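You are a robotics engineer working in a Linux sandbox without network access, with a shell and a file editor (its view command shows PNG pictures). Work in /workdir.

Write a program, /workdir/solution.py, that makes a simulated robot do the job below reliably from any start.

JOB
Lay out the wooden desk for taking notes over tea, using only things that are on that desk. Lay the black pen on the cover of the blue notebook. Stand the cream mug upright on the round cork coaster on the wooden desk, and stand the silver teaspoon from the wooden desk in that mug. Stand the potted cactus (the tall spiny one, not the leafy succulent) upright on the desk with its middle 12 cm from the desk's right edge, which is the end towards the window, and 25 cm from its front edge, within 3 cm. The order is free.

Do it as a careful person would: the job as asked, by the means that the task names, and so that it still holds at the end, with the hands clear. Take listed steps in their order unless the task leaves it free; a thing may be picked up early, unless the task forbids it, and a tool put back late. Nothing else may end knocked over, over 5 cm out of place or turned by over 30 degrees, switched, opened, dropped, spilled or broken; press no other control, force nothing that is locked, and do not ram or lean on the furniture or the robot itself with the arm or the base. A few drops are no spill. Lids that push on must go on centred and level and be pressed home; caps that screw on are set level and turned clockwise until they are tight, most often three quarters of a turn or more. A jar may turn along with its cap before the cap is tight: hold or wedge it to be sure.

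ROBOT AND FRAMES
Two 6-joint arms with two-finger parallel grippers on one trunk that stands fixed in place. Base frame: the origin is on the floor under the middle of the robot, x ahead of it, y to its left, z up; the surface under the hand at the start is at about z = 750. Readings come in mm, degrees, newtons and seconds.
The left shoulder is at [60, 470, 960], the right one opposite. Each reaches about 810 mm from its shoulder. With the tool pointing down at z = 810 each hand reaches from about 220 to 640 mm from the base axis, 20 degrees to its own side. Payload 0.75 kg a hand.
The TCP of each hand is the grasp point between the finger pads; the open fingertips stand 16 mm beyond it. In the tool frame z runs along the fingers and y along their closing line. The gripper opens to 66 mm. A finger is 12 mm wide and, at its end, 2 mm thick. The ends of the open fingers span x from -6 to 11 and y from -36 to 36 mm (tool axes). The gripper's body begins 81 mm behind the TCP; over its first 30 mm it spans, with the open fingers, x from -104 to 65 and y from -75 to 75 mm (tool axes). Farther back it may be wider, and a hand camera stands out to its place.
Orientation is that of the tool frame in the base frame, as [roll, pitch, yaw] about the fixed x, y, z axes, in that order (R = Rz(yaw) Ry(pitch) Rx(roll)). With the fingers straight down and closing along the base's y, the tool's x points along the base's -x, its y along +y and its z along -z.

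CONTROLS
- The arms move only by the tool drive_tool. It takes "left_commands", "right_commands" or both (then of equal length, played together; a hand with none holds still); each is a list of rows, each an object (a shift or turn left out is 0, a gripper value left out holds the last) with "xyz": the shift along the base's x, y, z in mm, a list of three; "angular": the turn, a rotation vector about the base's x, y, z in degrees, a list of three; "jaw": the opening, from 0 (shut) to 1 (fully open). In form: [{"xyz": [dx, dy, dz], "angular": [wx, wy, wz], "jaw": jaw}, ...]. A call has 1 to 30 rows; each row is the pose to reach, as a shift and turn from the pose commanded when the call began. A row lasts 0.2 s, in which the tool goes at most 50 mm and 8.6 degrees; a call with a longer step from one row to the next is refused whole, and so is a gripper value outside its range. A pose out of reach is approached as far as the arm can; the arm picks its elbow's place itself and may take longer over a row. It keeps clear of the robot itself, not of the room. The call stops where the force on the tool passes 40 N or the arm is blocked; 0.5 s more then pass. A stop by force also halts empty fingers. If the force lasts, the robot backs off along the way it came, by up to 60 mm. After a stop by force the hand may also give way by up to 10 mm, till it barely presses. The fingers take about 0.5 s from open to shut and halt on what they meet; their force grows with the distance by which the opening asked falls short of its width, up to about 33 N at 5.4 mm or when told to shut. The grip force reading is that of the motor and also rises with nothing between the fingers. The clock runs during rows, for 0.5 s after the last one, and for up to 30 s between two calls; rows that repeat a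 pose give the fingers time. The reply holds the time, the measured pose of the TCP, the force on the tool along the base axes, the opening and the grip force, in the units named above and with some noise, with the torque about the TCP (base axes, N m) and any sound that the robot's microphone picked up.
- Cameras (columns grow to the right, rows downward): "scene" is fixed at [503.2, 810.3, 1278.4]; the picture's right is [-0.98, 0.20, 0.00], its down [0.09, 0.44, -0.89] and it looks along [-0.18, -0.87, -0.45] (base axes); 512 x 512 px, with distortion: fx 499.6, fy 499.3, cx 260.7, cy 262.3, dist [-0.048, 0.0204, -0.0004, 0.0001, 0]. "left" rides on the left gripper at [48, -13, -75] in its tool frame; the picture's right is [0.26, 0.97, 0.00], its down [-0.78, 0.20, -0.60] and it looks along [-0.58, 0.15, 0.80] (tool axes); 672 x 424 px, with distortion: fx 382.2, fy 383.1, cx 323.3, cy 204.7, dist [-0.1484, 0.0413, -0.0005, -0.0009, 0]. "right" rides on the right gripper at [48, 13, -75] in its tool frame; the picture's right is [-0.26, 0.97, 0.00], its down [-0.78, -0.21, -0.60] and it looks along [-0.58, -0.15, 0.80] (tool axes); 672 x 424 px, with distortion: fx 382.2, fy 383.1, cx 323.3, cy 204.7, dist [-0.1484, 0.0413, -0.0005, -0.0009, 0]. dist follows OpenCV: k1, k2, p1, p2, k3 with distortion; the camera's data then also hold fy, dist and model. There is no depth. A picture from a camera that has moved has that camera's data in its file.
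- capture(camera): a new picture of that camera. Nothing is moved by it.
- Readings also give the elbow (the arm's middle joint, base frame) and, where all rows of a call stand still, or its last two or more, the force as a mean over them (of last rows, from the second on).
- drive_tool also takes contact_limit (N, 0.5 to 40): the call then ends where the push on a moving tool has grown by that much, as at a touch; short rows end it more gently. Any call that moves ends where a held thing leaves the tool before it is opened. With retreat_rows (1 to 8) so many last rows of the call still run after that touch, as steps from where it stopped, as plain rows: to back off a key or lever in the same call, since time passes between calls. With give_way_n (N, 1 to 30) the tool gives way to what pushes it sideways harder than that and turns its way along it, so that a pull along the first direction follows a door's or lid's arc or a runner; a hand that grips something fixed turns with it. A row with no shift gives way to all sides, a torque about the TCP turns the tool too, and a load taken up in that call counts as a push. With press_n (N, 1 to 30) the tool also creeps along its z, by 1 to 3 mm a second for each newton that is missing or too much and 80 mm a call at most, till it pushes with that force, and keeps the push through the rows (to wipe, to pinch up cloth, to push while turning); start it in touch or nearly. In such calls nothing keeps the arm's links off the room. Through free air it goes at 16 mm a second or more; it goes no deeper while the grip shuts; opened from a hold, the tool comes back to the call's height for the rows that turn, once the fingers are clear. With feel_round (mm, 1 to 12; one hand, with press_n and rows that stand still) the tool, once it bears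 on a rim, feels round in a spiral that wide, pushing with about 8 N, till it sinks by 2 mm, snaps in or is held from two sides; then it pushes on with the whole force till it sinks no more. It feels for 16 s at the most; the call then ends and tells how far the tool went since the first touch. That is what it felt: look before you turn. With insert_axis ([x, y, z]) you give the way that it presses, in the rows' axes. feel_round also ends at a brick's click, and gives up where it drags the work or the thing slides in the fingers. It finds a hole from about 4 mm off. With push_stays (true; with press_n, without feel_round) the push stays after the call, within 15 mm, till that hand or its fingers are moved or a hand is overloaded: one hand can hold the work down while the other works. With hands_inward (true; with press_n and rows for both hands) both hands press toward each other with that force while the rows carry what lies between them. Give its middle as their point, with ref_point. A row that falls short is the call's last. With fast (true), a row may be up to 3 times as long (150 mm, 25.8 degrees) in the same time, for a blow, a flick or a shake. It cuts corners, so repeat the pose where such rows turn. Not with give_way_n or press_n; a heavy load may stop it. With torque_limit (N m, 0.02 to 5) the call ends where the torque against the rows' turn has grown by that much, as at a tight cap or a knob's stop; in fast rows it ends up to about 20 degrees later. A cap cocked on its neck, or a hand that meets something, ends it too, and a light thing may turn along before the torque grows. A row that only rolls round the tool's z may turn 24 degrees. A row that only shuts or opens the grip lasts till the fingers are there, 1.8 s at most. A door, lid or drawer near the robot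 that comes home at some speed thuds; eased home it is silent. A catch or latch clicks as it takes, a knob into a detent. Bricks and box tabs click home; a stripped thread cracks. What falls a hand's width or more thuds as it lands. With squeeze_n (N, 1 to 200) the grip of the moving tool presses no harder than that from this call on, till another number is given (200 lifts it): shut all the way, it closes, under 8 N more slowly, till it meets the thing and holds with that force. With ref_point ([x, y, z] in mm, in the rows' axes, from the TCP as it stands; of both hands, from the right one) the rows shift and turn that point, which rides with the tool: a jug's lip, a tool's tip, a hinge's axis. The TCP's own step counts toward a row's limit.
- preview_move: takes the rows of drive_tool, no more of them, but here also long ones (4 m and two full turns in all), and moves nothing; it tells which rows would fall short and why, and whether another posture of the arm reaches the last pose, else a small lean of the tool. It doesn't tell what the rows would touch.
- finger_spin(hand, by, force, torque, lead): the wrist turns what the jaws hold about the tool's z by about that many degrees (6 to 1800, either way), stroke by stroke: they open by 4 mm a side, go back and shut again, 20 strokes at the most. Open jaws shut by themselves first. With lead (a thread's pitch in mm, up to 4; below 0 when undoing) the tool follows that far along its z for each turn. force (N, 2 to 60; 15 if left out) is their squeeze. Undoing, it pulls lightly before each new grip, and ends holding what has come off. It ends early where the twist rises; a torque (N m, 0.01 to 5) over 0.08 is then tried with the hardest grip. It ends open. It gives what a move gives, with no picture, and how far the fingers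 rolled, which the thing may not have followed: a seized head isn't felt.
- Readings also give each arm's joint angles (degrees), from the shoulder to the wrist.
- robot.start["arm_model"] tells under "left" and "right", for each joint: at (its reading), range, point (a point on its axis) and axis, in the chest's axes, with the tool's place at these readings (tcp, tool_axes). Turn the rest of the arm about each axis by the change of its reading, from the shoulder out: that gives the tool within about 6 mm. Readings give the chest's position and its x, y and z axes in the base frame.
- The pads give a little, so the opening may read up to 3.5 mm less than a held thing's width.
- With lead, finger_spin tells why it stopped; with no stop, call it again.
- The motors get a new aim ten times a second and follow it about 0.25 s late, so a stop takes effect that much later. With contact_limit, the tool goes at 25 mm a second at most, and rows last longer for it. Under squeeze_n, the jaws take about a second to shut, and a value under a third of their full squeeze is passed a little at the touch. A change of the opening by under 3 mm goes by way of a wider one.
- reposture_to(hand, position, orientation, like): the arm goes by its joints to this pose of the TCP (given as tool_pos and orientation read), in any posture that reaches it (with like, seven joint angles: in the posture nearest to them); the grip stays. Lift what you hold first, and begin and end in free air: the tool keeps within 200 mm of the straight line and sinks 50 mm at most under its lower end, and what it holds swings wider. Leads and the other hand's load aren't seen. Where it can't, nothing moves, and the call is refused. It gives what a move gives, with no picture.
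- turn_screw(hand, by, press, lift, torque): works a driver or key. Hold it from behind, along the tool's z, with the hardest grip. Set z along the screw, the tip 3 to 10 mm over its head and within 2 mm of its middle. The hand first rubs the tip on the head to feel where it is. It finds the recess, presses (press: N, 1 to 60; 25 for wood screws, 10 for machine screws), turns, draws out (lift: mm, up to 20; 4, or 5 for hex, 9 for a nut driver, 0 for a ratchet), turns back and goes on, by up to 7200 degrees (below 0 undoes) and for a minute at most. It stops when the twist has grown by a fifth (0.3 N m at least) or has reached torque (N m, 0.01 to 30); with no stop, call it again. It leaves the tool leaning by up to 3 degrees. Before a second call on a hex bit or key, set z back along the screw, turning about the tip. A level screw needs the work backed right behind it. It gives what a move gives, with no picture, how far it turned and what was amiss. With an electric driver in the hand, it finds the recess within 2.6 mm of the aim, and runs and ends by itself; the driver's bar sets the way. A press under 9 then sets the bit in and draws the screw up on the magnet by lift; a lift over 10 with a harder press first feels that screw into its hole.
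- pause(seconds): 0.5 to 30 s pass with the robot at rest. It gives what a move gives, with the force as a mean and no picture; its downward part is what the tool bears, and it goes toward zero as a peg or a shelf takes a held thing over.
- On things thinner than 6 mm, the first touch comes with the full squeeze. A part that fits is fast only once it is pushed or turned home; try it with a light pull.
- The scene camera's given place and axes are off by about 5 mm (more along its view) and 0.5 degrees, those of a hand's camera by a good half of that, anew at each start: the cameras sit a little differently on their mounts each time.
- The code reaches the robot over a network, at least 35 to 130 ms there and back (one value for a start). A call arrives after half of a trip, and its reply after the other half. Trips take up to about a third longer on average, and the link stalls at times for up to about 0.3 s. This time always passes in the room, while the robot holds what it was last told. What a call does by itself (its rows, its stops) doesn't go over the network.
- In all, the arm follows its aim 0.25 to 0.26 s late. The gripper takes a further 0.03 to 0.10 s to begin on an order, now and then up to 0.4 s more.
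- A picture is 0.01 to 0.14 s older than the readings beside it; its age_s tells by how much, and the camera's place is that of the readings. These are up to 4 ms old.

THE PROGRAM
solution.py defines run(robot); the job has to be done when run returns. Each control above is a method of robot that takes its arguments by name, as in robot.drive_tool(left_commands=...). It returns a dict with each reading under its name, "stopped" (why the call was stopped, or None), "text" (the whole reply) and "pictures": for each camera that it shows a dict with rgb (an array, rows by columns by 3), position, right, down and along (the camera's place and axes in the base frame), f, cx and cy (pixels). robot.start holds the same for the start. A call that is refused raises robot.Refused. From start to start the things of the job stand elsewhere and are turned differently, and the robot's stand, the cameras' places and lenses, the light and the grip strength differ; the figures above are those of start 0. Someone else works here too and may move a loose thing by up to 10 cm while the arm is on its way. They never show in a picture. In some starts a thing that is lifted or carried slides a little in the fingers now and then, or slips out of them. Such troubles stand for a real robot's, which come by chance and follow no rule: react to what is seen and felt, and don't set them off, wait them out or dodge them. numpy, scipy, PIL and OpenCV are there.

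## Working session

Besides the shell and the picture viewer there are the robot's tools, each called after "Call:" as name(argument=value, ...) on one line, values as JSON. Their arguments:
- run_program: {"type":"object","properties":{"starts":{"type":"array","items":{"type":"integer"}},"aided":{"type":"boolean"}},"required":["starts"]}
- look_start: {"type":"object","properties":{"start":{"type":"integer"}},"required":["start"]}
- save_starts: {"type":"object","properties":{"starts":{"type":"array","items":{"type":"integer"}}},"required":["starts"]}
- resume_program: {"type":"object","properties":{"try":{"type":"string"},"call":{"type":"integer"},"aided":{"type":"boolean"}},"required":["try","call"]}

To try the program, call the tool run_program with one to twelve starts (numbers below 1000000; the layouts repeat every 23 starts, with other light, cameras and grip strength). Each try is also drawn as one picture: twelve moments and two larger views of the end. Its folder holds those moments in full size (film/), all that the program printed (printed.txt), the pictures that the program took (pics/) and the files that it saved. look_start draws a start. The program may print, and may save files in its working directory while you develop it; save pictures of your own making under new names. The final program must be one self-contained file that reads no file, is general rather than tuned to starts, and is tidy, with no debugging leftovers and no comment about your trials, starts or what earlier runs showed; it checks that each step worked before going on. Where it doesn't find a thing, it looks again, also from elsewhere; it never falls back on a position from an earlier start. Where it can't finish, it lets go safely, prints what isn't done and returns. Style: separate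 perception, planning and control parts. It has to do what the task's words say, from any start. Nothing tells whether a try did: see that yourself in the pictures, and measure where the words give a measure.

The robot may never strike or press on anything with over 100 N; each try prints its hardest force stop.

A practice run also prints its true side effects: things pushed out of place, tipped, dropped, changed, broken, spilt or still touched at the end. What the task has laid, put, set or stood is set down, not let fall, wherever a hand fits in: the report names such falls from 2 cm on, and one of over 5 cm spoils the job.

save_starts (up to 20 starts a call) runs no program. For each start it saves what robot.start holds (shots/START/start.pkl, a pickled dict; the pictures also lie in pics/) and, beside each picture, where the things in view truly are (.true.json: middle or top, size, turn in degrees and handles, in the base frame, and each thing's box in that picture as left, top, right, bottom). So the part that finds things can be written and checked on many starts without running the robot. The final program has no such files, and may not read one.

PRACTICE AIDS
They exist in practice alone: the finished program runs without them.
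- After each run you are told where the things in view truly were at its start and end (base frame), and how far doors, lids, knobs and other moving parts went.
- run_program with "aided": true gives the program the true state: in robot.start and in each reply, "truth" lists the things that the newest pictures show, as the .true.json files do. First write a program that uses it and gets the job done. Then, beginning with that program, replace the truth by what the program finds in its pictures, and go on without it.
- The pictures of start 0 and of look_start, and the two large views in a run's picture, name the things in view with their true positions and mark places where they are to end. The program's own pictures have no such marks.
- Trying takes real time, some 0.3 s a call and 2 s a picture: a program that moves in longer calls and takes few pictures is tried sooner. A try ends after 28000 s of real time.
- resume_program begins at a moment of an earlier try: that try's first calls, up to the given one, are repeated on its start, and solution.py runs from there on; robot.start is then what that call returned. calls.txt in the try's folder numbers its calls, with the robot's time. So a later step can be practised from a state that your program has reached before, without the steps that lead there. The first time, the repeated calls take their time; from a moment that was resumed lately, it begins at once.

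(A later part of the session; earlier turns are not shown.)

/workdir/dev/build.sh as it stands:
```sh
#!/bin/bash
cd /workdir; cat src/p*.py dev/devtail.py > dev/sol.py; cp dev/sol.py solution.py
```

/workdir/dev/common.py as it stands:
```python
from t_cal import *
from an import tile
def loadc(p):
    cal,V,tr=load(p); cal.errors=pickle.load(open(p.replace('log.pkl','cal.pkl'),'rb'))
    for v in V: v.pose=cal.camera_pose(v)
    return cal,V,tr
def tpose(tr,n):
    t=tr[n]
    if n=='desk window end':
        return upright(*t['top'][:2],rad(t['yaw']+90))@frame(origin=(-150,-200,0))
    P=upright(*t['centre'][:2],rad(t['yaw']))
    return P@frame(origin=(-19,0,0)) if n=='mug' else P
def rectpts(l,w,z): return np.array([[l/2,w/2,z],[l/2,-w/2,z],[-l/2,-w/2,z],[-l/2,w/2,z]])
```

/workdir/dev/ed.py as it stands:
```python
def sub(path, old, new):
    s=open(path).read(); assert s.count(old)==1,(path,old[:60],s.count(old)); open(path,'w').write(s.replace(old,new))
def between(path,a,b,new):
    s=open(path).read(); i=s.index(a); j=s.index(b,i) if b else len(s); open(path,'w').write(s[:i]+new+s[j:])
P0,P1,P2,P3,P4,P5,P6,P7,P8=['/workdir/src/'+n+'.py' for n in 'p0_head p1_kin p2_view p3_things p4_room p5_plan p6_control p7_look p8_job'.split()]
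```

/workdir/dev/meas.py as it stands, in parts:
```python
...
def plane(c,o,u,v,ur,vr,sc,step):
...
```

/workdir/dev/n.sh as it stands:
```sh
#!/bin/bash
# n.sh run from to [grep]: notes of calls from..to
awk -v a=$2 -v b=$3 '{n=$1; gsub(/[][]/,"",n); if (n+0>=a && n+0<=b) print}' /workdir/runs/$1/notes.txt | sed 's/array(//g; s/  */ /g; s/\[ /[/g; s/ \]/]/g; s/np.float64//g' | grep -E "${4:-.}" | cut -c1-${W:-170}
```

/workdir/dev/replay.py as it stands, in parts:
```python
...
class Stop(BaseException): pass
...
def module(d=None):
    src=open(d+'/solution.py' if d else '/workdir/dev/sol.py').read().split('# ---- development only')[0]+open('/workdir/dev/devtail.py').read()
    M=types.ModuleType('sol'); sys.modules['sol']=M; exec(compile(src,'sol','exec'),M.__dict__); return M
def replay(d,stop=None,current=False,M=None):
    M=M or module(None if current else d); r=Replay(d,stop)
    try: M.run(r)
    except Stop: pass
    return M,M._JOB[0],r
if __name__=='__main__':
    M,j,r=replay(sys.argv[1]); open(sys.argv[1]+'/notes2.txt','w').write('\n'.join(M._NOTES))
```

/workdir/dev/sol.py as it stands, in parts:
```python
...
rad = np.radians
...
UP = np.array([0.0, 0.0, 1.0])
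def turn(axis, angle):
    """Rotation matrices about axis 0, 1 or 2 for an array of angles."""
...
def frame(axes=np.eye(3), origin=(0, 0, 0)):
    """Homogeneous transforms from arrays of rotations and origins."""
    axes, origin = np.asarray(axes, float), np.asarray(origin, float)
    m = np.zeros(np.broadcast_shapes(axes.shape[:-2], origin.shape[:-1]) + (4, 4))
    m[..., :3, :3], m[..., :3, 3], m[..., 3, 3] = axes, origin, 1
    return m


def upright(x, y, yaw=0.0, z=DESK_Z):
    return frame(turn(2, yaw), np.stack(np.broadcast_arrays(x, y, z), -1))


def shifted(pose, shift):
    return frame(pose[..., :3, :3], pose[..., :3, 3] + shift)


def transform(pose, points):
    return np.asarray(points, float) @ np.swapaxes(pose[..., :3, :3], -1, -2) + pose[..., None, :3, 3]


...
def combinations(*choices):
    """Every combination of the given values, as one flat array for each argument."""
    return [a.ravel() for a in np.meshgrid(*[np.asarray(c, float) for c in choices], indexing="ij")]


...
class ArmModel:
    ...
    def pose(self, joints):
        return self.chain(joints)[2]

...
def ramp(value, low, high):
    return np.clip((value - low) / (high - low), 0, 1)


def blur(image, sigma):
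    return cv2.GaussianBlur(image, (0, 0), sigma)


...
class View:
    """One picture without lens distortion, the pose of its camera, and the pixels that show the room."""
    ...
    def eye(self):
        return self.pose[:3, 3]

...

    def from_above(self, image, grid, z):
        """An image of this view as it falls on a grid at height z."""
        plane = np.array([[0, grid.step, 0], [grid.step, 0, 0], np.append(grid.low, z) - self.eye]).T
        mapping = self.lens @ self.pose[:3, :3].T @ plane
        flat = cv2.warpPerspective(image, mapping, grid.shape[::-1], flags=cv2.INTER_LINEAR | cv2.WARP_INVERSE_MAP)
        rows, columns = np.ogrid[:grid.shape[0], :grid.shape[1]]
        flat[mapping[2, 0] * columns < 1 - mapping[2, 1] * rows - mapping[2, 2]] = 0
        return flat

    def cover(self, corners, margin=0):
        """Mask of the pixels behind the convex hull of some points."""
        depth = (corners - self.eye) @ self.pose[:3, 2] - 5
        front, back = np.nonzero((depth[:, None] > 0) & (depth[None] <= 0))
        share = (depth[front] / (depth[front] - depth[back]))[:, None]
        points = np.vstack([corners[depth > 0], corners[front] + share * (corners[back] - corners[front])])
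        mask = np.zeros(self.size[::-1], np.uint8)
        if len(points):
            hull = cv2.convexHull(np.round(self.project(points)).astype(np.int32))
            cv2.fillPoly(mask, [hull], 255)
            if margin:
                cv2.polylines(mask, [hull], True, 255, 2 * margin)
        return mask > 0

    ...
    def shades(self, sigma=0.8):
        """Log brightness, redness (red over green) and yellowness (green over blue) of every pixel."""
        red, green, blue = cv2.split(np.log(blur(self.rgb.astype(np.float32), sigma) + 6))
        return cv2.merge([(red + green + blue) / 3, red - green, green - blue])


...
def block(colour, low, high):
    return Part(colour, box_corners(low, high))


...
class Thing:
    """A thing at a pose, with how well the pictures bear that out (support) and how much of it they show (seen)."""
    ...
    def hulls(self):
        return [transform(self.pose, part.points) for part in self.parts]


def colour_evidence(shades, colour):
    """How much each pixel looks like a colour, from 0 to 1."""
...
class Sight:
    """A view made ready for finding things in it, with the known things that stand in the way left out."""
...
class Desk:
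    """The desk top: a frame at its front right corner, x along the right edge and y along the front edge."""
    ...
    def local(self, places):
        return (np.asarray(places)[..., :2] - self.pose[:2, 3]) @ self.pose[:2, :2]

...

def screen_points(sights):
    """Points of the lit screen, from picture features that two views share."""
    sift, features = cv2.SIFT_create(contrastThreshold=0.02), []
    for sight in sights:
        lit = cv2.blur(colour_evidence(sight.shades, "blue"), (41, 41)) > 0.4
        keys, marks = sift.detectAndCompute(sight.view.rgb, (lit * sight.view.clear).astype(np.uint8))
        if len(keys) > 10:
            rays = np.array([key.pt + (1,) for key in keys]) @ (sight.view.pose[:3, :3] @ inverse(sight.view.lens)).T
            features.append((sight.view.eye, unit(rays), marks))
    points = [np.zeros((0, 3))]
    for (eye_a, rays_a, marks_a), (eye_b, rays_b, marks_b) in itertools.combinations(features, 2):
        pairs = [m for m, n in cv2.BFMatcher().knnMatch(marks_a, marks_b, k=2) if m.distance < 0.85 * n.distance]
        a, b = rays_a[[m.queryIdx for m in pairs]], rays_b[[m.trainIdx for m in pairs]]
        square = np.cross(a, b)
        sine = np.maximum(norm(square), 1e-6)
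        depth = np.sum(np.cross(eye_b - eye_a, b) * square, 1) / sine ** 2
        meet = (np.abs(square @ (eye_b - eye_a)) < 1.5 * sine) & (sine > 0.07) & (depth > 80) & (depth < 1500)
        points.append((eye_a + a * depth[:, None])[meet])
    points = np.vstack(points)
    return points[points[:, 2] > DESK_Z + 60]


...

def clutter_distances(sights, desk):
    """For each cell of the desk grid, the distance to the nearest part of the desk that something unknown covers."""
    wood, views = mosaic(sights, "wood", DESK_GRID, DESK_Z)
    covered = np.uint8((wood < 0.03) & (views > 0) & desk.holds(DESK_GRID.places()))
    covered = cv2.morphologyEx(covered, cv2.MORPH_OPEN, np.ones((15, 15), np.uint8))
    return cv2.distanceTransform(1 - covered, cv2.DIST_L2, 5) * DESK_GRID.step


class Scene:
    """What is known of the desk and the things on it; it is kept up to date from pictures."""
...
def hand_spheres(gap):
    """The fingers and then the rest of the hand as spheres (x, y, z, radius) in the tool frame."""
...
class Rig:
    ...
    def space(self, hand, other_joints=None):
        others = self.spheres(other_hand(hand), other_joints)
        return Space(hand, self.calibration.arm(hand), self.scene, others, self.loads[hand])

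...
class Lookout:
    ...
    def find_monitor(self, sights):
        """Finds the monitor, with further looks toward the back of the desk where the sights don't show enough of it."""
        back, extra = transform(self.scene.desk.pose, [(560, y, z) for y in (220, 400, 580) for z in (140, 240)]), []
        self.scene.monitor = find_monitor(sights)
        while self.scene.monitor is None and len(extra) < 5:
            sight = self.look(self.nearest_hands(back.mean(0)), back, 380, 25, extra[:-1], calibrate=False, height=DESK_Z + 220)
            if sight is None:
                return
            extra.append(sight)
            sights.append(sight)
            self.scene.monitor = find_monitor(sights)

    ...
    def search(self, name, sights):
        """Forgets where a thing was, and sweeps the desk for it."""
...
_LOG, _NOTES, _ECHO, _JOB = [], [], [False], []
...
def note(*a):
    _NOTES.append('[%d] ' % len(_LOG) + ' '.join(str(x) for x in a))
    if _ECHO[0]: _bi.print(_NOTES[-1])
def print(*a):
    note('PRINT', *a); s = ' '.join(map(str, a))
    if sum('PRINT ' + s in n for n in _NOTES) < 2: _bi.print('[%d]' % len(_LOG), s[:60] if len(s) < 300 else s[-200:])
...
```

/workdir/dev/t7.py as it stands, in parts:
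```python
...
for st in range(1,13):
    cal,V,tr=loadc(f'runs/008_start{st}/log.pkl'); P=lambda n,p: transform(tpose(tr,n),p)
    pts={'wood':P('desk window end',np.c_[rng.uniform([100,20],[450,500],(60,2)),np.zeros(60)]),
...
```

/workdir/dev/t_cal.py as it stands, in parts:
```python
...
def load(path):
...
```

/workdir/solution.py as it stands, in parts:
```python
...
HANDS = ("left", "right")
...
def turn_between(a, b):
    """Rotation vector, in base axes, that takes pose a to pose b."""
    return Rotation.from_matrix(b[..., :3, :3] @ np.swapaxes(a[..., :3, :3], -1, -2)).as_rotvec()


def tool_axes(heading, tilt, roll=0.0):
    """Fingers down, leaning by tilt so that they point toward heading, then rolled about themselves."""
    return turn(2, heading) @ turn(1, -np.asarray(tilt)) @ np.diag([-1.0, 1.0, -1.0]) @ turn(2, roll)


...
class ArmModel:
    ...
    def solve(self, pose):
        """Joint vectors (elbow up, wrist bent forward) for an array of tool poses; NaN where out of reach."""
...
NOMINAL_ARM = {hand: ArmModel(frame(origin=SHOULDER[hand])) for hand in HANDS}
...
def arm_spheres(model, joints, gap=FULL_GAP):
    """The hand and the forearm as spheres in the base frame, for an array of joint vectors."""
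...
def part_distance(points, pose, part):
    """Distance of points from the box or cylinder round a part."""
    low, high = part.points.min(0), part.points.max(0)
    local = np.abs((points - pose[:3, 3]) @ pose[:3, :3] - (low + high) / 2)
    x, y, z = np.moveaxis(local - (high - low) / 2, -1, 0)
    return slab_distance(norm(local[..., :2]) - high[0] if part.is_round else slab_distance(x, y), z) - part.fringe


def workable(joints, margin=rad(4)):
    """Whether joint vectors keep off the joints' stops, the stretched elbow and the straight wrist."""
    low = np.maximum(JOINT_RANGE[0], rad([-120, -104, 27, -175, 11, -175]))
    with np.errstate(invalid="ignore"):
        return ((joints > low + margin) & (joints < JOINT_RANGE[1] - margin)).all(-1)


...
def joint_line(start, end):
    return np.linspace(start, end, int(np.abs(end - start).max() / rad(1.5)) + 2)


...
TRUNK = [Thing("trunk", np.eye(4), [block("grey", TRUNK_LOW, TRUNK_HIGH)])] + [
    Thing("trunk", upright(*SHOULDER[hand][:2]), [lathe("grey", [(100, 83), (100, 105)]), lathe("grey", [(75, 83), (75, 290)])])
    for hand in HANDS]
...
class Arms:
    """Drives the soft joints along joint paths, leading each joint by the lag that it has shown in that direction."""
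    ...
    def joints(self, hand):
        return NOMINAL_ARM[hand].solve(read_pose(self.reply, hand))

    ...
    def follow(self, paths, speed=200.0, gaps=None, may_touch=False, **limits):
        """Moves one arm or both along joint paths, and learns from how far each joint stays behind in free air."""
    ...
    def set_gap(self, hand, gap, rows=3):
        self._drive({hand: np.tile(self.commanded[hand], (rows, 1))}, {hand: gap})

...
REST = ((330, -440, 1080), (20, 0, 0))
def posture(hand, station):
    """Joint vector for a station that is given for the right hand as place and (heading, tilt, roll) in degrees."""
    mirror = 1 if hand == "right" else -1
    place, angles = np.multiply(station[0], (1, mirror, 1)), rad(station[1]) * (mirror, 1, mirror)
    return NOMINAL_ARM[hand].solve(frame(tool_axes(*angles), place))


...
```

```bash
cd /workdir && grep -h "desk \[" runs/011*/notes.txt | cut -c1-110; W=150 dev/n.sh 011_start7 88 100 | grep -v "relocate"; W=150 dev/n.sh 011_start7 133 150 "moved|PRINT"
```

```text
[23] desk [ 176.43 -296.22] 0.7680228167634182 (0.08331097485653241, 0.10100723840961974)
[23] desk [ 175.24 -296.11] 0.8916356403932686 (0.09173547178174236, 0.1305714849962682)
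[25] desk [ 121.83 -283.07] -1.1083643596067312 (0.15375359689378484, 0.13556712122344225)
[28] desk [ 121.32 -280.65] -1.508364359606731 (0.0748691630098505, 0.1367560949392267)
[23] desk [ 184.94 -382.85] -0.04579855126977849 (0.08397274259528735, 0.08122999666623834)
[23] desk [ 170.79 -379.35] -0.3737583849791119 (0.09593371343595426, 0.09553810370486036)
[25] desk [ 166.78 -381.32] -0.3737583849791119 (0.18683861435579419, 0.09448034593348728)
[23] desk [ 177.31 -381.81] -0.2657417180197105 (0.0, 0.13076229945742385)
[23] desk [ 172.26 -378.72] -0.6730217458496986 (0.004986971194895773, 0.13781086196922657)
[25] desk [ 145.38 -382.51] -0.2730217458496987 (0.08001994499102107, 0.1342063980918853)
[28] desk [ 119.38 -382.39] -0.2730217458496987 (0.08007566523567786, 0.13431384355243697)
[30] desk [ 121.38 -382.4 ] -0.2730217458496987 (0.0792999411445056, 0.12390794791906364)
[32] desk [ 121.38 -382.4 ] -0.2730217458496987 (0.08204665539731325, 0.1166372304733112)
[23] desk [  24.28 -283.27] -45.42010772987929 (0.1154672232497017, 0.14142878498699457)
[23] desk [  24.38 -283.85] -45.42266222062887 (0.11584484735919202, 0.14257888777971436)
[88] moved right miss [0.3 1.19 2.73] run [-1 -1 1 1 -1 -1] lag [0.34 1.79 -0.15 -0.33 -0.02 0.68] F [8.8, 11.3, 0.0] 
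[90] moved right miss [1.19 0.38 1.92] run [-1 1 1 1 -1 -1] lag [0.21 0.4 -0.32 -0.36 0.22 0.13] F [2.1, 3.3, 6.0] 
[90] pick right tilt 23.0 [-21.92 -2.23 16.45] 6.2
[91] confirm spoon [-2.5 -2. 0.] -0.6 0.83 0.86
[92] moved right miss [13.59 4.8 31.] run [1 1 1 1 -1 -1] lag [-1.19 -3.39 -3.43 -2.13 7. 0.86] F [3.8, 2.0, 6.0] REACH
[93] moved right miss [1.59 1.5 18.1] run [1 1 1 1 -1 -1] lag [-1.36 -3.75 -3.08 -2.38 6.98 1.08] F [4.5, 3.1, 5.3] 
[94] moved right miss [0.19 2.6 17.6] run [1 1 1 1 -1 0] lag [-1.17 -3.65 -3.1 -2.34 6.9 1.1] F [3.3, 2.8, 6.5] 
[95] moved right miss [5.19 -1.6 17.4] run [-1 1 1 1 -1 0] lag [-1.05 -3.7 -2.92 -2.22 6.79 0.96] F [3.3, 4.6, 5.6] 
[96] moved right miss [0.29 1.5 17.6] run [1 1 1 1 -1 0] lag [-1.29 -3.59 -3.08 -2.11 7.13 1.08] F [2.7, 2.4, 4.4] 
[97] moved right miss [2.44 3.52 34.73] run [1 1 1 1 -1 -1] lag [-1.59 -5.98 -4.17 -2.8 11.23 1.81] F [4.5, 3.8, 3.7] REACH
[97] grasp miss [2.47 3.49 32.32] [6.78 7.14 -31.08]
[97] PRINT spoon: the fingers met something on their way
[99] moved right miss [13.94 13.42 45.17] run [-1 -1 -1 -1 1 1] lag [-1.17 -0.18 -6.96 -0.94 10.41 -0.16] F [-1.6, -1.2, -9.6] 
[133] moved right miss [20.77 30. 62.22] run [-1 1 -1 1 -1 -1] lag [1.22 5.72 -22.08 -2.12 17.78 4.04] F [-16.7, -5.5, -2.6] 
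[135] moved right miss [89.62 24.17 223.23] run [-1 1 1 1 -1 -1] lag [12.16 2.5 -57.34 -33.66 21.38 44.65] F [-12.8, -3.4, -2.9] REACH
[136] PRINT cactus: things have been moved
[138] REFUSED drive_tool row 5 steps farther than a row can; nothing moved
[138] PRINT cactus: a move was refused: row 5 steps farther than a row can; nothing moved
[140] REFUSED drive_tool row 5 steps farther than a row can; nothing moved
[140] PRINT cactus: a move was refused: row 5 steps farther than a row can; nothing moved
[142] REFUSED drive_tool row 5 steps farther than a row can; nothing moved
[142] PRINT cactus: a move was refused: row 5 steps farther than a row can; nothing moved
[144] REFUSED drive_tool row 5 steps farther than a row can; nothing moved
[144] PRINT cactus: a move was refused: row 5 steps farther than a row can; nothing moved
[146] REFUSED drive_tool row 5 steps farther than a row can; nothing moved
[146] PRINT cactus: a move was refused: row 5 steps farther than a row can; nothing moved
[148] REFUSED drive_tool row 5 steps farther than a row can; nothing moved
[148] PRINT spoon: a move was refused: row 5 steps farther than a row can; nothing moved
[150] PRINT spoon: stopped in row 2 (right hand): the force on the tool passed its limit at 40 N (the readings are from after the stop)
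```

```bash
cd /workdir && python3 -c "
import pickle,numpy as np
s,L=pickle.load(open('runs/011_start7/rec.pkl','rb'))
for i in (92,97,135):
    o=L[i-1][2]; print(i,o['right_tool_pos'],o['right_orientation'],o['right_joint angles'],o['right_finger_gap'],o['stopped'],'|',' '.join(o['text'].split('chest axes')[1].split('\n')[1:]))
"; grep -c REACH runs/011*/notes.txt; W=140 dev/n.sh 011_start9 76 84 "moved|PRINT|pick|viewp"; grep -l preview dev/probe*.py
```

```text
92 [220.7, -239.4, 803.0] [170.4, -16.3, -127.9] [49.0, 18.1, 0.0, 123.4, 10.6, 55.8, -9.1] 24.4 None | 
97 [204.3, -242.6, 790.9] [169.2, -18.2, -127.0] [50.2, 19.7, 0.0, 125.1, 12.2, 54.6, -9.8] 24.4 None | 
135 [608.6, -255.8, 1037.7] [-167.5, 11.4, -75.0] [17.8, 50.4, 0.0, 15.2, 10.6, 100.9, -82.7] 65.9 None | 
runs/011_start1/notes.txt:1
runs/011_start5/notes.txt:0
runs/011_start7/notes.txt:9
runs/011_start9/notes.txt:0
[76] moved right miss [2.22 0.64 4.67] run [-1 1 1 -1 -1 1] lag [-0.21 0. 0.45 0.48 -0.94 -0.85] F [0.6, 1.2, 6.8] 
[76] pick right tilt 0.0 [-36.65 0. 16.] 3.3
[78] moved right miss [0.78 1.06 -0.36] run [1 1 1 0 -1 0] lag [-0.56 0.32 -0.01 0.47 -0.56 -0.95] F [1.7, 1.5, 6.5] 
[79] moved right miss [-0.52 0.86 -0.86] run [0 -1 1 0 -1 0] lag [-0.41 2.49 -0.12 0.44 -0.58 -0.58] F [8.7, 8.3, -8.4] 
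[80] moved right miss [-0.02 0.46 0.54] run [-1 -1 1 0 0 0] lag [-0.21 2.38 -0.1 0.51 -0.59 -0.98] F [9.3, 9.1, -7.4] 
[81] moved right miss [-0.29 -0.04 2.4] run [0 1 1 0 -1 0] lag [-0.21 -0.2 0.04 0.44 -0.31 -0.51] F [0.0, -0.2, 19.0] 
[82] PRINT spoon: stopped in row 1 (right hand): the force on the tool passed its limit at 40 N (the readings are from after the stop)
[84] moved right miss [1.75 2.71 5.91] run [0 -1 -1 0 1 0] lag [-0. 1.35 0.4 0.34 -0.35 -0.48] F [0.0, -0.5, -10.6] 
```

View /workdir/runs/011_start9/film.png

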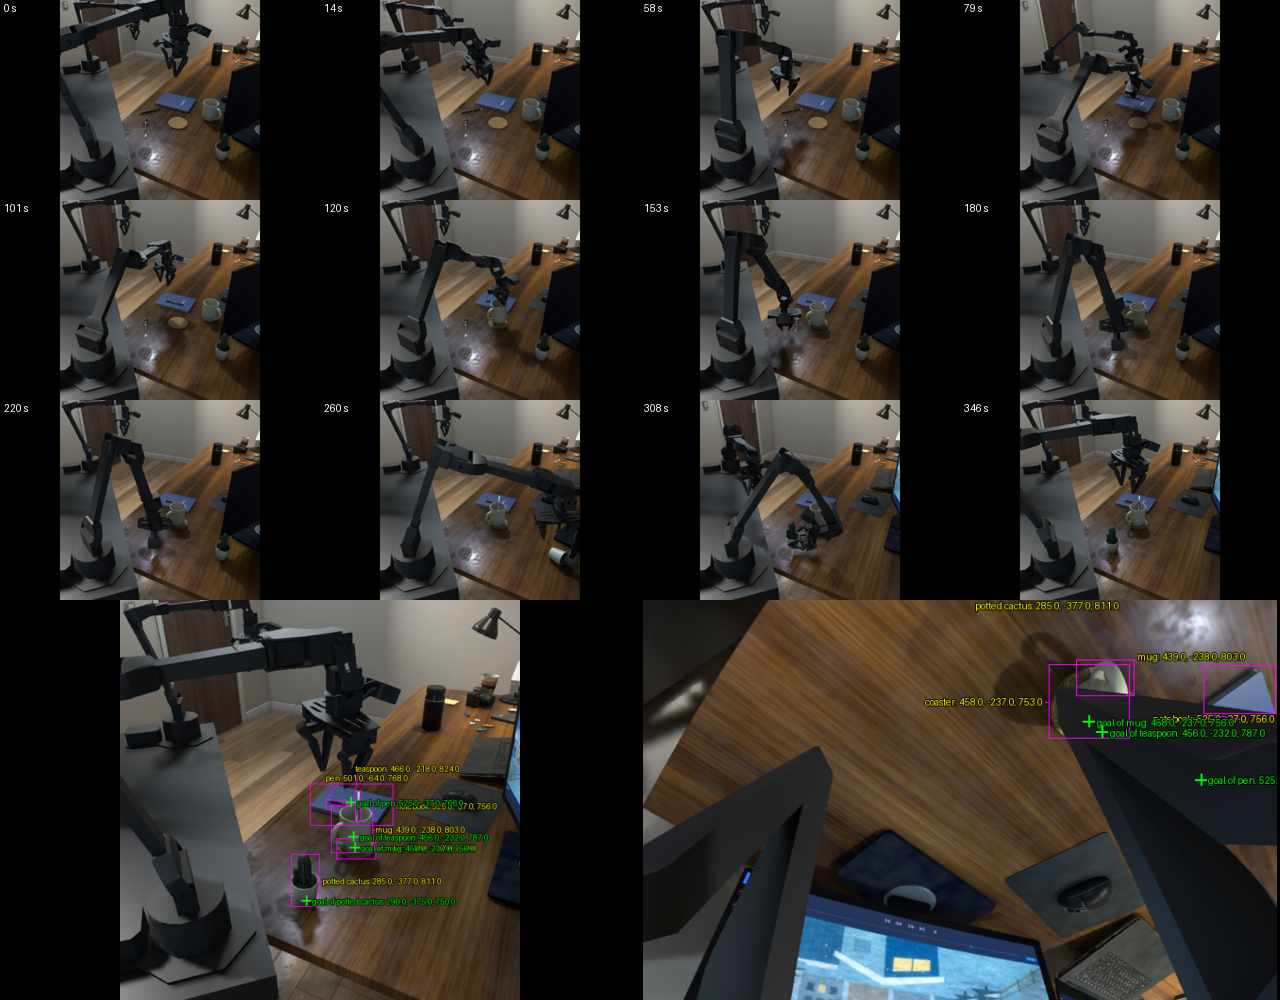

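```bash
cd /workdir && python3 -c "
import pickle,numpy as np
for r in ('7','1'):
  s,L=pickle.load(open('runs/011_start%s/rec.pkl'%r,'rb'))
  for i,(n,k,o) in enumerate(L):
    if isinstance(o,dict) and 'out of reach' in o['text'] and (r=='1' or i+1 in (92,97,135)): print(i+1,[l for l in o['text'].split('\n') if 'reach' in l],[(o[h+'_tool_pos'],o[h+'_joint angles']) for h in ('left','right') if h+'_commands' in k and r=='1'])
"; cat > dev/t12.py <<'E'
from replay import *
M,j,r=replay(sys.argv[1],int(sys.argv[2])); np=M.np
m=j.scene.monitor; print(j.scene.desk.local(m.hulls()[0][::2]).round())
E
python3 dev/t12.py runs/011_start9 27;  W=140 dev/n.sh 011_start9 126 133 "moved|PRINT|pick|viewp|TRUE"
```

```text
92 ["right hand out of reach, approached as far as the arm can: row 3 (row 3: the arm would meet the robot's body; short by 7.0 mm and 0.0 degrees)"] []
97 ["right hand out of reach, approached as far as the arm can: row 4 (row 4: the arm would meet the robot's body; short by 8.0 mm and 0.0 degrees)"] []
135 ['right hand out of reach, approached as far as the arm can: row 3 (row 3: the arm is stretched; short by 30.0 mm and 4.0 degrees)'] []
333 ["left hand out of reach, approached as far as the arm can: row 4 (row 4: the arm would meet the robot's body; short by 4.0 mm and 0.0 degrees)"] [([237.7, -113.3, 767.5], [69.7, 54.7, 0.0, 60.9, 14.0, 47.8, -46.1])]
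[[ 683.  344.]
 [ 659. 1219.]
 [ 719.  345.]
 [ 695. 1220.]]
[126] moved right miss [2.54 0.6 5.98] run [-1 -1 -1 -1 1 1] lag [0.01 2.79 -1.1 -0.68 1.55 -0.05] F [1.3, 1.3, -8.9] 
[128] moved right miss [1.13 3.57 0.67] run [1 1 -1 -1 1 -1] lag [-0.28 0.91 -1.18 -0.21 1.66 -0.31] F [-13.0, -7.4, -1.1] 
[130] moved left miss [2. -1.2 -4.8] run [1 -1 1 1 1 1] lag [-0.28 2.39 0.37 -0.33 -0.65 -0.68] F [12.9, -3.2, 4.8] 
[131] TRUE potted cactus [613.0, -570.0, 780.0] yaw 11.0 tilt 83 was [544.0, -506.0, 811.0]
[131] moved right miss [4.88 5.44 4.28] run [-1 1 -1 1 1 -1] lag [0.47 1.01 -1.55 -0.79 1.99 -0.13] F [-16.5, 5.1, -1.2] 
[132] PRINT cactus: there is no way to it
[133] TRUE potted cactus [606.0, -573.0, 780.0] yaw 13.0 tilt 83 was [613.0, -570.0, 780.0]
```

```bash
cd /workdir && cat > dev/mon0.py <<'E'
# collects the survey sights of recorded runs for monitor / desk tests
from replay import *
import glob,os
for d in sys.argv[1:]:
    M=module(d); got={}
    def ts(self,sights): got['s']=sights; raise Stop()
    M.Scene.take_stock=ts
    M,j,r=replay(d,M=M)
    V=[s.view for s in got['s']]+[v for v in j.rig.calibration.views if v.camera=='scene']
    tr={t['name']:t for o in [r.start]+[l[2] for l in r.log[:25]] for t in o['truth']}
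    pickle.dump(([v.__dict__ for v in V],tr),open(d+'/views.pkl','wb')); print(d,len(V))
E
(python3 dev/mon0.py runs/011_start9 runs/011_start1 & python3 dev/mon0.py runs/011_start5 runs/011_start7; wait); cat > dev/mon1.py <<'E'
from t8 import *
import glob,os
def views(d):
    if os.path.exists(d+'/views.pkl'):
        D,tr=pickle.load(open(d+'/views.pkl','rb')); V=[]
        for x in D: v=View.__new__(View); v.__dict__=x; V.append(v)
        return V,tr
    return loadc(d+'/log.pkl')[1:]
if __name__=='__main__':
    V,tr=views(sys.argv[1]); ims=[]
    for v in V:
        s=Sight(v); f=(colour_evidence(s.shades,'blue')*(s.shades[...,0]>4.7)).mean()
        if f>0.01: ims.append(cv2.resize(v.rgb,(383,241))); cv2.putText(ims[-1],'%s %s'%(v.camera,v.eye.astype(int)),(5,15),0,.5,(255,255,0))
    while len(ims)%3: ims.append(0*ims[0])
    cv2.imwrite('view/m.png',np.vstack([np.hstack(ims[i:i+3]) for i in range(0,len(ims),3)])[...,::-1])
E
python3 dev/mon1.py runs/011_start9
```

```text
runs/011_start5 17
runs/011_start7 17
runs/011_start9 17
runs/011_start1 17
```

View /workdir/view/m.png

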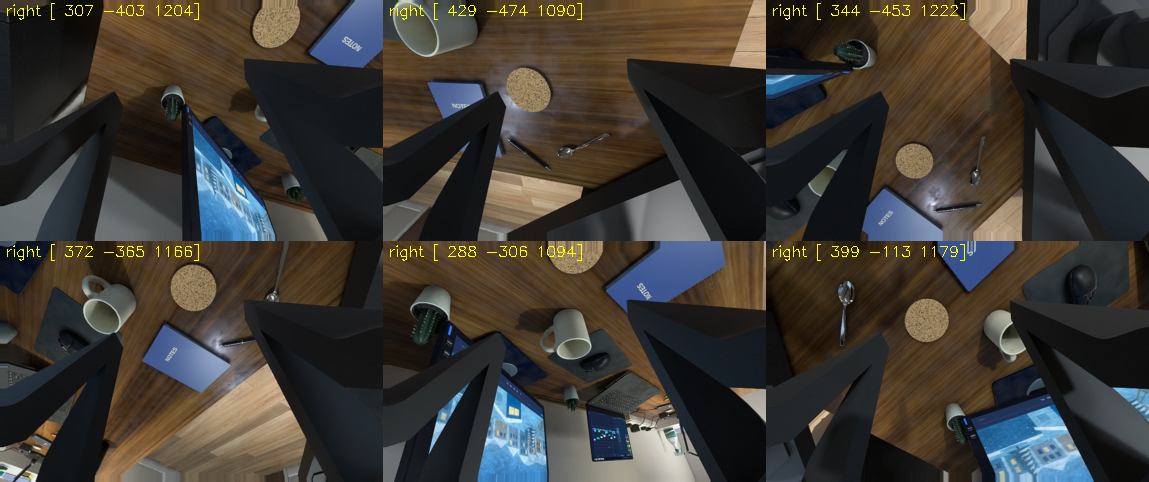

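```bash
cd /workdir && python3 - <<'E'
import sys; sys.path.insert(0,'/workdir/dev')
from ed import *
between(P2,"    def from_above","    def cover",'''    def on_plane(self, image, origin, row_step, column_step, shape):
        """An image of this view as it falls on a raster in space."""
        mapping = self.lens @ self.pose[:3, :3].T @ np.array([column_step, row_step, origin - self.eye]).T
        flat = cv2.warpPerspective(image, mapping, shape[::-1], flags=cv2.INTER_LINEAR | cv2.WARP_INVERSE_MAP)
        rows, columns = np.arange(shape[0])[:, None], np.arange(shape[1])
        flat[mapping[2, 0] * columns < 1 - mapping[2, 1] * rows - mapping[2, 2]] = 0
        return flat

    def from_above(self, image, grid, z):
        return self.on_plane(image, np.append(grid.low, z), (grid.step, 0, 0), (0, grid.step, 0), grid.shape)

''')
between(P4,"def screen_points","def clutter_distances",'''def screen_layers(sight):
    """Three images of a view: where a screen is lit, where none is, and the pattern on the screen."""
    glow = ramp(sight.shades[..., 1], -0.12, -0.25) * ramp(sight.shades[..., 0], 4.2, 4.6) * ramp(sight.shades[..., 2], 0, -0.06)
    lit = cv2.morphologyEx(np.uint8(glow > 0.5), cv2.MORPH_OPEN, np.ones((5, 5), np.uint8))
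    lit, clear = cv2.morphologyEx(lit, cv2.MORPH_CLOSE, np.ones((31, 31), np.uint8)) > 0, sight.view.clear > 0
    lit, unlit = np.float32(lit & clear), np.float32(~lit & clear)

    def smooth(image, sigma):
        return blur(image * lit, sigma) / (blur(lit, sigma) + 1e-4)

    pattern = smooth(sight.shades[..., 0], 3) - smooth(sight.shades[..., 0], 16)
    return cv2.merge([lit, unlit, lit * pattern / np.sqrt(smooth(pattern ** 2, 20) + 1e-3)])


class ScreenPlane:
    """What the views show on an upright plane, which is the yz plane of a pose."""

    STEP, HALF_LENGTH, LOW, HIGH = 8.0, 720, 110, 350

    def __init__(self, layers, pose):
        self.pose, self.along = pose, np.arange(-self.HALF_LENGTH, self.HALF_LENGTH, self.STEP)
        origin, shape = transform(pose, [(0, -self.HALF_LENGTH, self.LOW)])[0], (int((self.HIGH - self.LOW) / self.STEP), len(self.along))
        flats = [view.on_plane(image, origin, self.STEP * UP, self.STEP * pose[:3, 1], shape)
                 for view, image in layers if (origin - view.eye) @ pose[:3, 0] > 40]
        flats = np.array(flats + [np.zeros(shape + (3,), np.float32)])
        self.lit, self.unlit, pattern = np.moveaxis(flats.sum(0), -1, 0)
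        self.pairs = np.sum(self.lit * (self.lit - 1 + 2 * self.unlit), 0)
        self.agreed = np.sum(pattern ** 2 - np.sum(flats[..., 2] ** 2, 0), 0)
        self.agreement = self.agreed.sum() / (self.pairs.sum() + 800)

    def middle(self):
        return np.average(self.along, weights=np.maximum(self.agreed, 1e-6))

    def ends(self):
        """How far the screen may go to each side: up to where the views show that it does not."""
        dark = self.along[self.unlit.sum(0) > 3 * self.lit.sum(0) + 8]
        return dark[dark < self.middle()].max(initial=-self.HALF_LENGTH), dark[dark > self.middle()].min(initial=self.HALF_LENGTH)


def find_monitor(sights, desk):
    """The monitor, as a slab on the upright plane on which the views agree about the screen's picture; or None."""
    layers = [(sight.view, screen_layers(sight)) for sight in sights]
    layers = [(view, image) for view, image in layers if image[..., 0].sum() > 1500]
    pivot = desk.pose @ frame(origin=(250, 400, 0))
    for yaws, offsets in ((np.arange(-76, 77, 4), np.arange(80, 600, 12)), (np.arange(-4, 4.1), np.arange(-12, 13, 3))):
        yaw, offset = combinations(rad(yaws), offsets)
        planes = (ScreenPlane(layers, pose) for pose in pivot @ frame(turn(2, yaw)) @ upright(offset, 0, z=0))
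        best = max(planes, key=lambda plane: plane.agreement)
        pivot = best.pose @ frame(origin=(0, best.middle(), 0))
    note("monitor", len(layers), round(best.agreement, 2), round(best.pairs.sum()), desk.local(transform(best.pose, [(0, e, 0) for e in best.ends()])).round().ravel())
    if best.agreement < 0.35:
        return None
    right, left = best.ends()
    return Thing("monitor", best.pose, [block("blue", (-6, right - 12, 58), (34, left + 12, 385))])


''')
sub(P7,"""        self.scene.monitor = find_monitor(sights)
        while""","""        self.scene.monitor = find_monitor(sights, self.scene.desk)
        while""")
sub(P7,"""            sights.append(sight)
            self.scene.monitor = find_monitor(sights)""","""            self.scene.monitor = find_monitor(sights + extra, self.scene.desk)""")
E
dev/build.sh; cat > dev/mon2.py <<'E'
from mon1 import *
import sol; sol._ECHO[0]=True
for d in sys.argv[1:]:
    V,tr=views(d); t=time.time(); sol._bi.print(d[5:],end=' ')
    find_monitor([Sight(v) for v in V if v.camera!='scene' or os.environ.get('S')],Desk(tpose(tr,'desk window end'),0))
print(time.time()-t)
E
python3 dev/mon2.py runs/008* runs/011* > /tmp/a & S=1 python3 dev/mon2.py runs/008* runs/011* > /tmp/b; wait; paste /tmp/a <(cut -d' ' -f4- /tmp/b) | sed 's/\.00//g; s/  */ /g; s/\[0\] monitor//'
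```

```text
008_start1  9 0.41 1532 [ 502 248 758 673]	9 0.41 1532 [ 502 248 758 673]
008_start10  12 0.52 3666 [ 516 251 753 678]	12 0.52 3666 [ 516 251 753 678]
008_start11  10 0.25 580 [ 519 250 744 673]	11 0.34 2108 [ 515 248 752 675]
008_start12  12 0.37 1730 [ 516 251 742 675]	13 0.37 1730 [ 516 251 742 675]
008_start2  11 0.24 852 [ 506 247 743 673]	11 0.24 852 [ 506 247 743 673]
008_start3  9 0.5 2173 [ 509 246 749 679]	10 0.55 4204 [ 510 246 751 679]
008_start4  11 0.26 752 [ 510 245 746 672]	12 0.38 2062 [ 512 247 748 674]
008_start5  12 0.39 1438 [ 509 246 746 673]	13 0.37 2625 [ 508 247 744 674]
008_start6  9 0.21 590 [ 549 303 750 667]	10 0.36 1770 [ 516 245 753 671]
008_start7  10 0.41 2159 [ 508 250 745 677]	10 0.41 2159 [ 508 250 745 677]
008_start8  9 0.54 2556 [ 482 189 952 1035]	10 0.47 5183 [ 514 247 937 1009]
008_start9  8 0.41 1914 [ 508 246 764 689]	9 0.41 1914 [ 508 246 764 689]
011_start1  9 0.41 1733 [ 504 251 755 669]	9 0.41 1733 [ 504 251 755 669]
011_start5  12 0.37 1451 [ 512 250 745 670]	13 0.38 2694 [ 509 249 745 675]
011_start7  11 0.43 2380 [ 509 248 746 675]	11 0.43 2380 [ 509 248 746 675]
011_start9  8 0.42 2049 [ 509 247 765 690]	9 0.42 2049 [ 509 247 765 690]
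[0] PRINT 2.2376978397369385	
[0] 2.2376978397369385	
```

```bash
cd /workdir && cat src/p[0-6]*.py > solution.py && cat >> solution.py <<'E'
def note(*a): pass
import pickle
def run(robot):
    A=Arms(robot); h='right'
    A.follow({k:joint_line(A.joints(k),posture(k,REST)) for k in HANDS})
    A.follow({h:joint_line(A.joints(h),posture(h,((330,-200,930),(0,0,0))))}); A.set_gap(h,24)
    R=np.random.default_rng(0); out=[]; start=NOMINAL_ARM[h].pose(A.commanded[h])
    while len(out)<260:
        ax=tool_axes(R.uniform(-np.pi,np.pi),rad(45)*R.random(),R.uniform(-np.pi,np.pi)); y=R.uniform(-300,50); z=R.choice([764,764,R.uniform(764,850)])
        P=frame(ax,[(x,y,z) for x in np.arange(400,120,-4)]); q=NOMINAL_ARM[h].solve(P)
        sp=arm_spheres(NOMINAL_ARM[h],np.nan_to_num(q),24); d=(part_distance(sp[...,:3],np.eye(4),TRUNK[0].parts[0])-sp[...,3]).min(-1)
        if d.min()>-2: continue
        i=np.argmax(d<-2)+3; sl=slice(max(i-20,0),i)
        if not workable(q[sl]).all(): continue
        rows=[{"xyz":(p-start)[:3,3].tolist(),"angular":np.degrees(turn_between(start,p)).tolist()} for p in P[sl]]
        o=robot.preview_move(right_commands=rows); out.append((P[sl],o['text']))
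    print(list(o),o['text'][:600]); pickle.dump(out,open('prev.pkl','wb'))
E
```

```text
(no output)
```

Call:
run_program(starts=[0], aided=true)

```text
start 0: the program ran to its end; ended at 22 s after 263 calls; force stops 0; side effects: none; picture: runs/012_start0/film.png
truly, at the start (base frame, mm): potted cactus middle [656.0, -153.0, 811.0], turned 117.0 degrees; desk window end top [370.0, -130.0, 750.0], turned -90.0 degrees; pen middle [334.0, -8.0, 755.0], turned -121.0 degrees; notebook middle [352.0, 212.0, 756.0], turned 26.0 degrees; mug middle [554.0, 120.0, 797.0], turned -6.0 degrees; coaster top [480.0, -23.0, 756.0], turned 160.0 degrees; teaspoon middle [305.0, -199.0, 757.0], turned 152.0 degrees; coaster middle [480.0, -23.0, 753.0], turned 160.0 degrees
truly, at the end (base frame, mm): potted cactus middle [656.0, -153.0, 811.0], turned 117.0 degrees; desk window end top [370.0, -130.0, 750.0], turned -90.0 degrees; pen middle [334.0, -8.0, 755.0], turned -121.0 degrees; notebook middle [352.0, 212.0, 756.0], turned 26.0 degrees; mug middle [554.0, 120.0, 797.0], turned -6.0 degrees; coaster top [480.0, -23.0, 756.0], turned 160.0 degrees; teaspoon middle [305.0, -199.0, 757.0], turned 152.0 degrees; coaster middle [480.0, -23.0, 753.0], turned 160.0 degrees; night mode button middle [725.0, -89.0, 888.0], slid to -0.0 (shut 0.0, open 1.0); monitor power button middle [725.0, -89.0, 865.0], slid to -0.0 (shut 0.0, open 1.0)
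truly, parts that move: night mode button slides from 0 (shut) to 1 (open) mm: -0 at the start, -0 to -0 on the way, -0 at the end; monitor power button slides from 0 (shut) to 1 (open) mm: -0 at the start, -0 to -0 on the way, -0 at the end
['stopped', 'text', 'right hand would fall short', 'truth', 'pictures'] right hand would fall short: row 17, 18, 19, 20 (row 17: the arm would meet the robot's body; short by 5.0 mm and 0.0 degrees; no clear posture reaches the last pose from here; it does with the tool turned by [2.0, 14.0, -4.0] degrees about the base axes)
```

```bash
cd /workdir && dev/build.sh; cat > dev/t13.py <<'E'
from t8 import *
import re
out=pickle.load(open('runs/012_start0/prev.pkl','rb')); R=[]; T=[]
for P,t in out:
    m=re.search(r"\(row (\d+): ([^;]*); short by ([\d.]+)",t)
    if not m or 'body' not in m[2]: R.append((np.nan,np.nan,np.nan)); continue
    i=int(m[1])-1; p=shifted(P[i],[float(m[3]),0,0]); T.append(p)
    sp=arm_spheres(NOMINAL_ARM['right'],NOMINAL_ARM['right'].solve(p),24); d=part_distance(sp[...,:3],np.eye(4),TRUNK[0].parts[0])-sp[...,3]
    R.append((d.min(),d.argmin(),i))
R=np.array(R); print(np.isnan(R[:,0]).sum(),(R[:,2]==0).sum())
for k in np.unique(R[~np.isnan(R[:,0]),1]).astype(int):
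    d=R[R[:,1]==k,0]; print(k,hand_spheres(24)[k].round() if k<43 else '',len(d),np.percentile(d,[0,50,100]).round())
E
python3 dev/t13.py | sed 's/\.00//g; s/  */ /g'
```

```text
[0] 42 0
[0] 0 [ -1 -13 15 1] 1 [ 7 7 7]
[0] 1 [-1 13 15 1] 2 [ 5 7 8]
[0] 2 [ 8 -13 15 1] 2 [ 5 7 8]
[0] 4 [ -3 -15 5 3] 1 [ 8 8 8]
[0] 5 [-3 15 5 3] 3 [ 8 9 9]
[0] 6 [ 9 -15 5 3] 7 [ 5 7 8]
[0] 7 [ 9 15 5 3] 6 [ 6 7 8]
[0] 9 [-6 18 -9 6] 7 [ 7 8 11]
[0] 10 [ 11 -18 -9 6] 9 [ 4 8 9]
[0] 11 [11 18 -9 6] 6 [ 4 7 8]
[0] 12 [ -9 -22 -27 10] 1 [ 8 8 8]
[0] 13 [ -9 22 -27 10] 2 [ 6 7 8]
[0] 14 [ 13 -22 -27 10] 5 [ 4 5 8]
[0] 15 [ 13 22 -27 10] 6 [ 2 7 9]
[0] 16 [-13 -26 -47 14] 5 [ 5 6 10]
[0] 17 [-13 26 -47 14] 13 [ 5 10 12]
[0] 18 [ 15 -26 -47 14] 10 [ 5 8 9]
[0] 19 [ 15 26 -47 14] 8 [ 6 9 10]
[0] 21 [-13 26 -67 14] 2 [ 7 7 8]
[0] 24 [ -9 -62 -89 15] 4 [ 7 8 10]
[0] 28 [ -9 62 -89 15] 20 [ 5 9 14]
[0] 29 [ 9 -62 -89 15] 13 [ 6 8 12]
[0] 33 [ 9 62 -89 15] 15 [ 4 8 11]
[0] 34 [ 50 -13 -81 16] 22 [-7 -0 8]
[0] 35 [ 50 13 -81 16] 22 [-1 2 7]
[0] 36 [ -85 -8 -118 27] 9 [ 4 8 9]
[0] 37 [ -85 8 -118 27] 17 [ 2 6 9]
```

```bash
cd /workdir && grep -h confirm runs/011*/notes.txt | sed 's/  */ /g' | awk '{print $3,$(NF-1),$NF}' | sort | awk '{a[$1]=a[$1]" "$2"/"$3} END{for(k in a)print k,a[k]}'; W=175 dev/n.sh 011_start1 70 84 "relocate|TRUE|viewp|grip" | awk '!/TRUE held/ || ++n%3==0' | head -14; W=160 dev/n.sh 011_start5 66 74 "TRUE|viewp|grip|miss [0-9-]|stands" | tail -6
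```

```text
cactus  0.22/0.16 0.77/0.85 0.89/0.8 0.93/0.8
pen  0.87/0.6 0.87/0.63 0.87/0.63 0.88/0.65
spoon  0.72/0.41 0.73/0.41 0.79/1.0 0.81/0.89 0.82/0.89 0.82/0.97 0.83/0.82 0.83/0.86 0.84/0.87 0.92/0.46
mug  0.12/0.6 0.7/0.64 0.71/0.81 0.74/0.63 0.75/0.69 0.76/0.6 0.76/0.94 0.79/0.54 0.79/0.62 0.81/0.67 0.87/0.52
[74] TRUE mug [492.0, 42.0, 798.0] yaw 83.0 tilt 0 was [491.0, 45.0, 797.0]
[74] gripped mug 5.6 [-2.18 2.26 -1.44]
[77] TRUE held mug [394.0, -2.0, 832.0] off [-1.1 2.3 -2.2] in tool [3.1 -0.5 1.3] tilt 2 believed 0 gap 5.6
[80] in grip [(0.71, 1.02, 4, 4), (0.71, 1.02, 4, 4), (0.71, 1.0, 5, 5), (0.71, 1.04, 4, 4), (0.7, 1.01, 3, 3)]
[80] relocate coaster [390. -22. 750.] [([390. , -24.5, 750.]), 0.13, 0.27, 0.64)]
[82] in grip [(0.65, 1.53, 1, 2), (0.65, 1.53, 1, 2), (0.64, 1.54, 1, 2), (0.64, 1.49, 1, 1), (0.63, 1.53, 2, 2)]
[82] relocate coaster [390. -22. 750.] [([389.9, -23.6, 750.]), 0.16, 0.31, 1.35), ([389.9, -23.6, 750.]), 0.1, 0.31, 1.35), ([385.4, -8.5, 750.]), 0.02, 0.08, 1.24), ([414.7,
[83] TRUE held mug [393.0, -3.0, 836.0] off [-1.6 2.7 1.] in tool [2.5 -0.9 -2.] tilt 3 believed 3 gap 5.6
[84] in grip [(0.65, 2.21, 1, 2), (0.65, 2.21, 1, 2), (0.65, 2.2, 1, 2), (0.64, 2.2, 1, 2), (0.64, 2.19, 2, 3)]
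[84] relocate coaster [390. -22. 750.] [([389.5, -23.1, 750.]), 0.16, 0.32, 2.05), ([389.5, -23.1, 750.]), 0.14, 0.32, 2.05), ([387., -11., 750.]), 0.03, 0.09, 1.95), ([375.7,
[68] TRUE held mug [613.0, 49.0, 820.0] off [15.8 7.4 -1.5] in tool [11.8 -4.8 11.9] tilt 9 believed 0 gap 7.4
[69] TRUE held mug [393.0, -170.0, 819.0] off [15.2 -5.4 -2.1] in tool [9.9 -6.8 10.9] tilt 8 believed 1 gap 7.4
[71] TRUE held mug [392.0, -171.0, 819.0] off [14.1 -6. -2.3] in tool [9.5 -5.7 10.9] tilt 9 believed 1 gap 7.4
[72] in grip [(0.78, 1.05, 9, 17), (0.78, 1.05, 9, 17), (0.78, 1.03, 9, 18), (0.78, 1.01, 9, 17), (0.76, 1.05, 8, 17)]
[73] TRUE held mug [392.0, -171.0, 819.0] off [6.3 0.3 0.2] in tool [3.4 -4.6 2.6] tilt 9 believed 8 gap 7.4
[74] TRUE held mug [508.0, -29.0, 823.0] off [6.3 3.1 -0.1] in tool [5.3 -3.3 3.3] tilt 1 believed 0 gap 7.4
```

```bash
cd /workdir && cat > dev/pic.py <<'E'
# pic.py run:call ... -> view/p.png
import sys,pickle,numpy as np,cv2,os
ims=[];C={}
for a in sys.argv[1:]:
    r,i=a.split(':'); C[r]=C.get(r) or pickle.load(open('runs/%s/rec.pkl'%r,'rb'))[1]
    (k,p),=C[r][int(i)-1][2]['pictures'].items(); im=cv2.resize(np.array(p['rgb'],np.uint8),(448,283),interpolation=cv2.INTER_AREA); cv2.putText(im,a[9:]+k,(5,15),0,.5,(255,255,0)); ims.append(im)
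n=min(len(ims),3)
while len(ims)%n: ims.append(0*ims[0])
cv2.imwrite('view/p.png',np.vstack([np.hstack(ims[i:i+n]) for i in range(0,len(ims),n)])[...,::-1])
E
python3 dev/pic.py 011_start1:78 011_start1:80 011_start1:82; python3 - <<'E'
import pickle,numpy as np,cv2
E
grep -h "relocate coaster" runs/011_start{5,7,9}/notes.txt | sed 's/array(//g; s/  */ /g' | cut -c1-100; W=120 dev/n.sh 011_start1 50 58 TRUE
```

```text
[23] relocate coaster [ 390. -154. 750.] [([ 390.5, -154. , 750. ]), 0.73, 0.84, 6.53), ([ 390.5, -1
[72] relocate coaster [ 390. -154. 750.] [([ 390.5, -156.5, 750. ]), 0.33, 0.85, 0.46), ([ 390.5, -1
[119] relocate coaster [ 390. -156. 750.] [([ 391.8, -153.5, 750. ]), 0.5, 0.73, 0.75), ([ 391.7, -1
[23] relocate coaster [ 387. -118. 750.] [([ 386.8, -118.3, 750. ]), 0.73, 0.83, 6.83), ([ 386.8, -1
[75] relocate coaster [ 387. -118. 750.] [([ 386.5, -119.4, 750. ]), 0.44, 0.63, 1.05), ([ 386.5, -1
[23] relocate coaster [ 458. -236. 750.] [([ 457.8, -236. , 750. ]), 0.76, 0.85, 7.14), ([ 457.8, -2
[61] relocate coaster [ 458. -236. 750.] [([ 457.4, -234.6, 750. ]), 0.35, 0.66, 0.66), ([ 457.5, -2
[50] TRUE pen [359.0, 312.0, 767.0] yaw 58.0 tilt 36 was [361.0, 311.0, 767.0]
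[57] TRUE mug [478.0, 61.0, 797.0] yaw 87.0 tilt 0 was [438.0, 104.0, 797.0]
```

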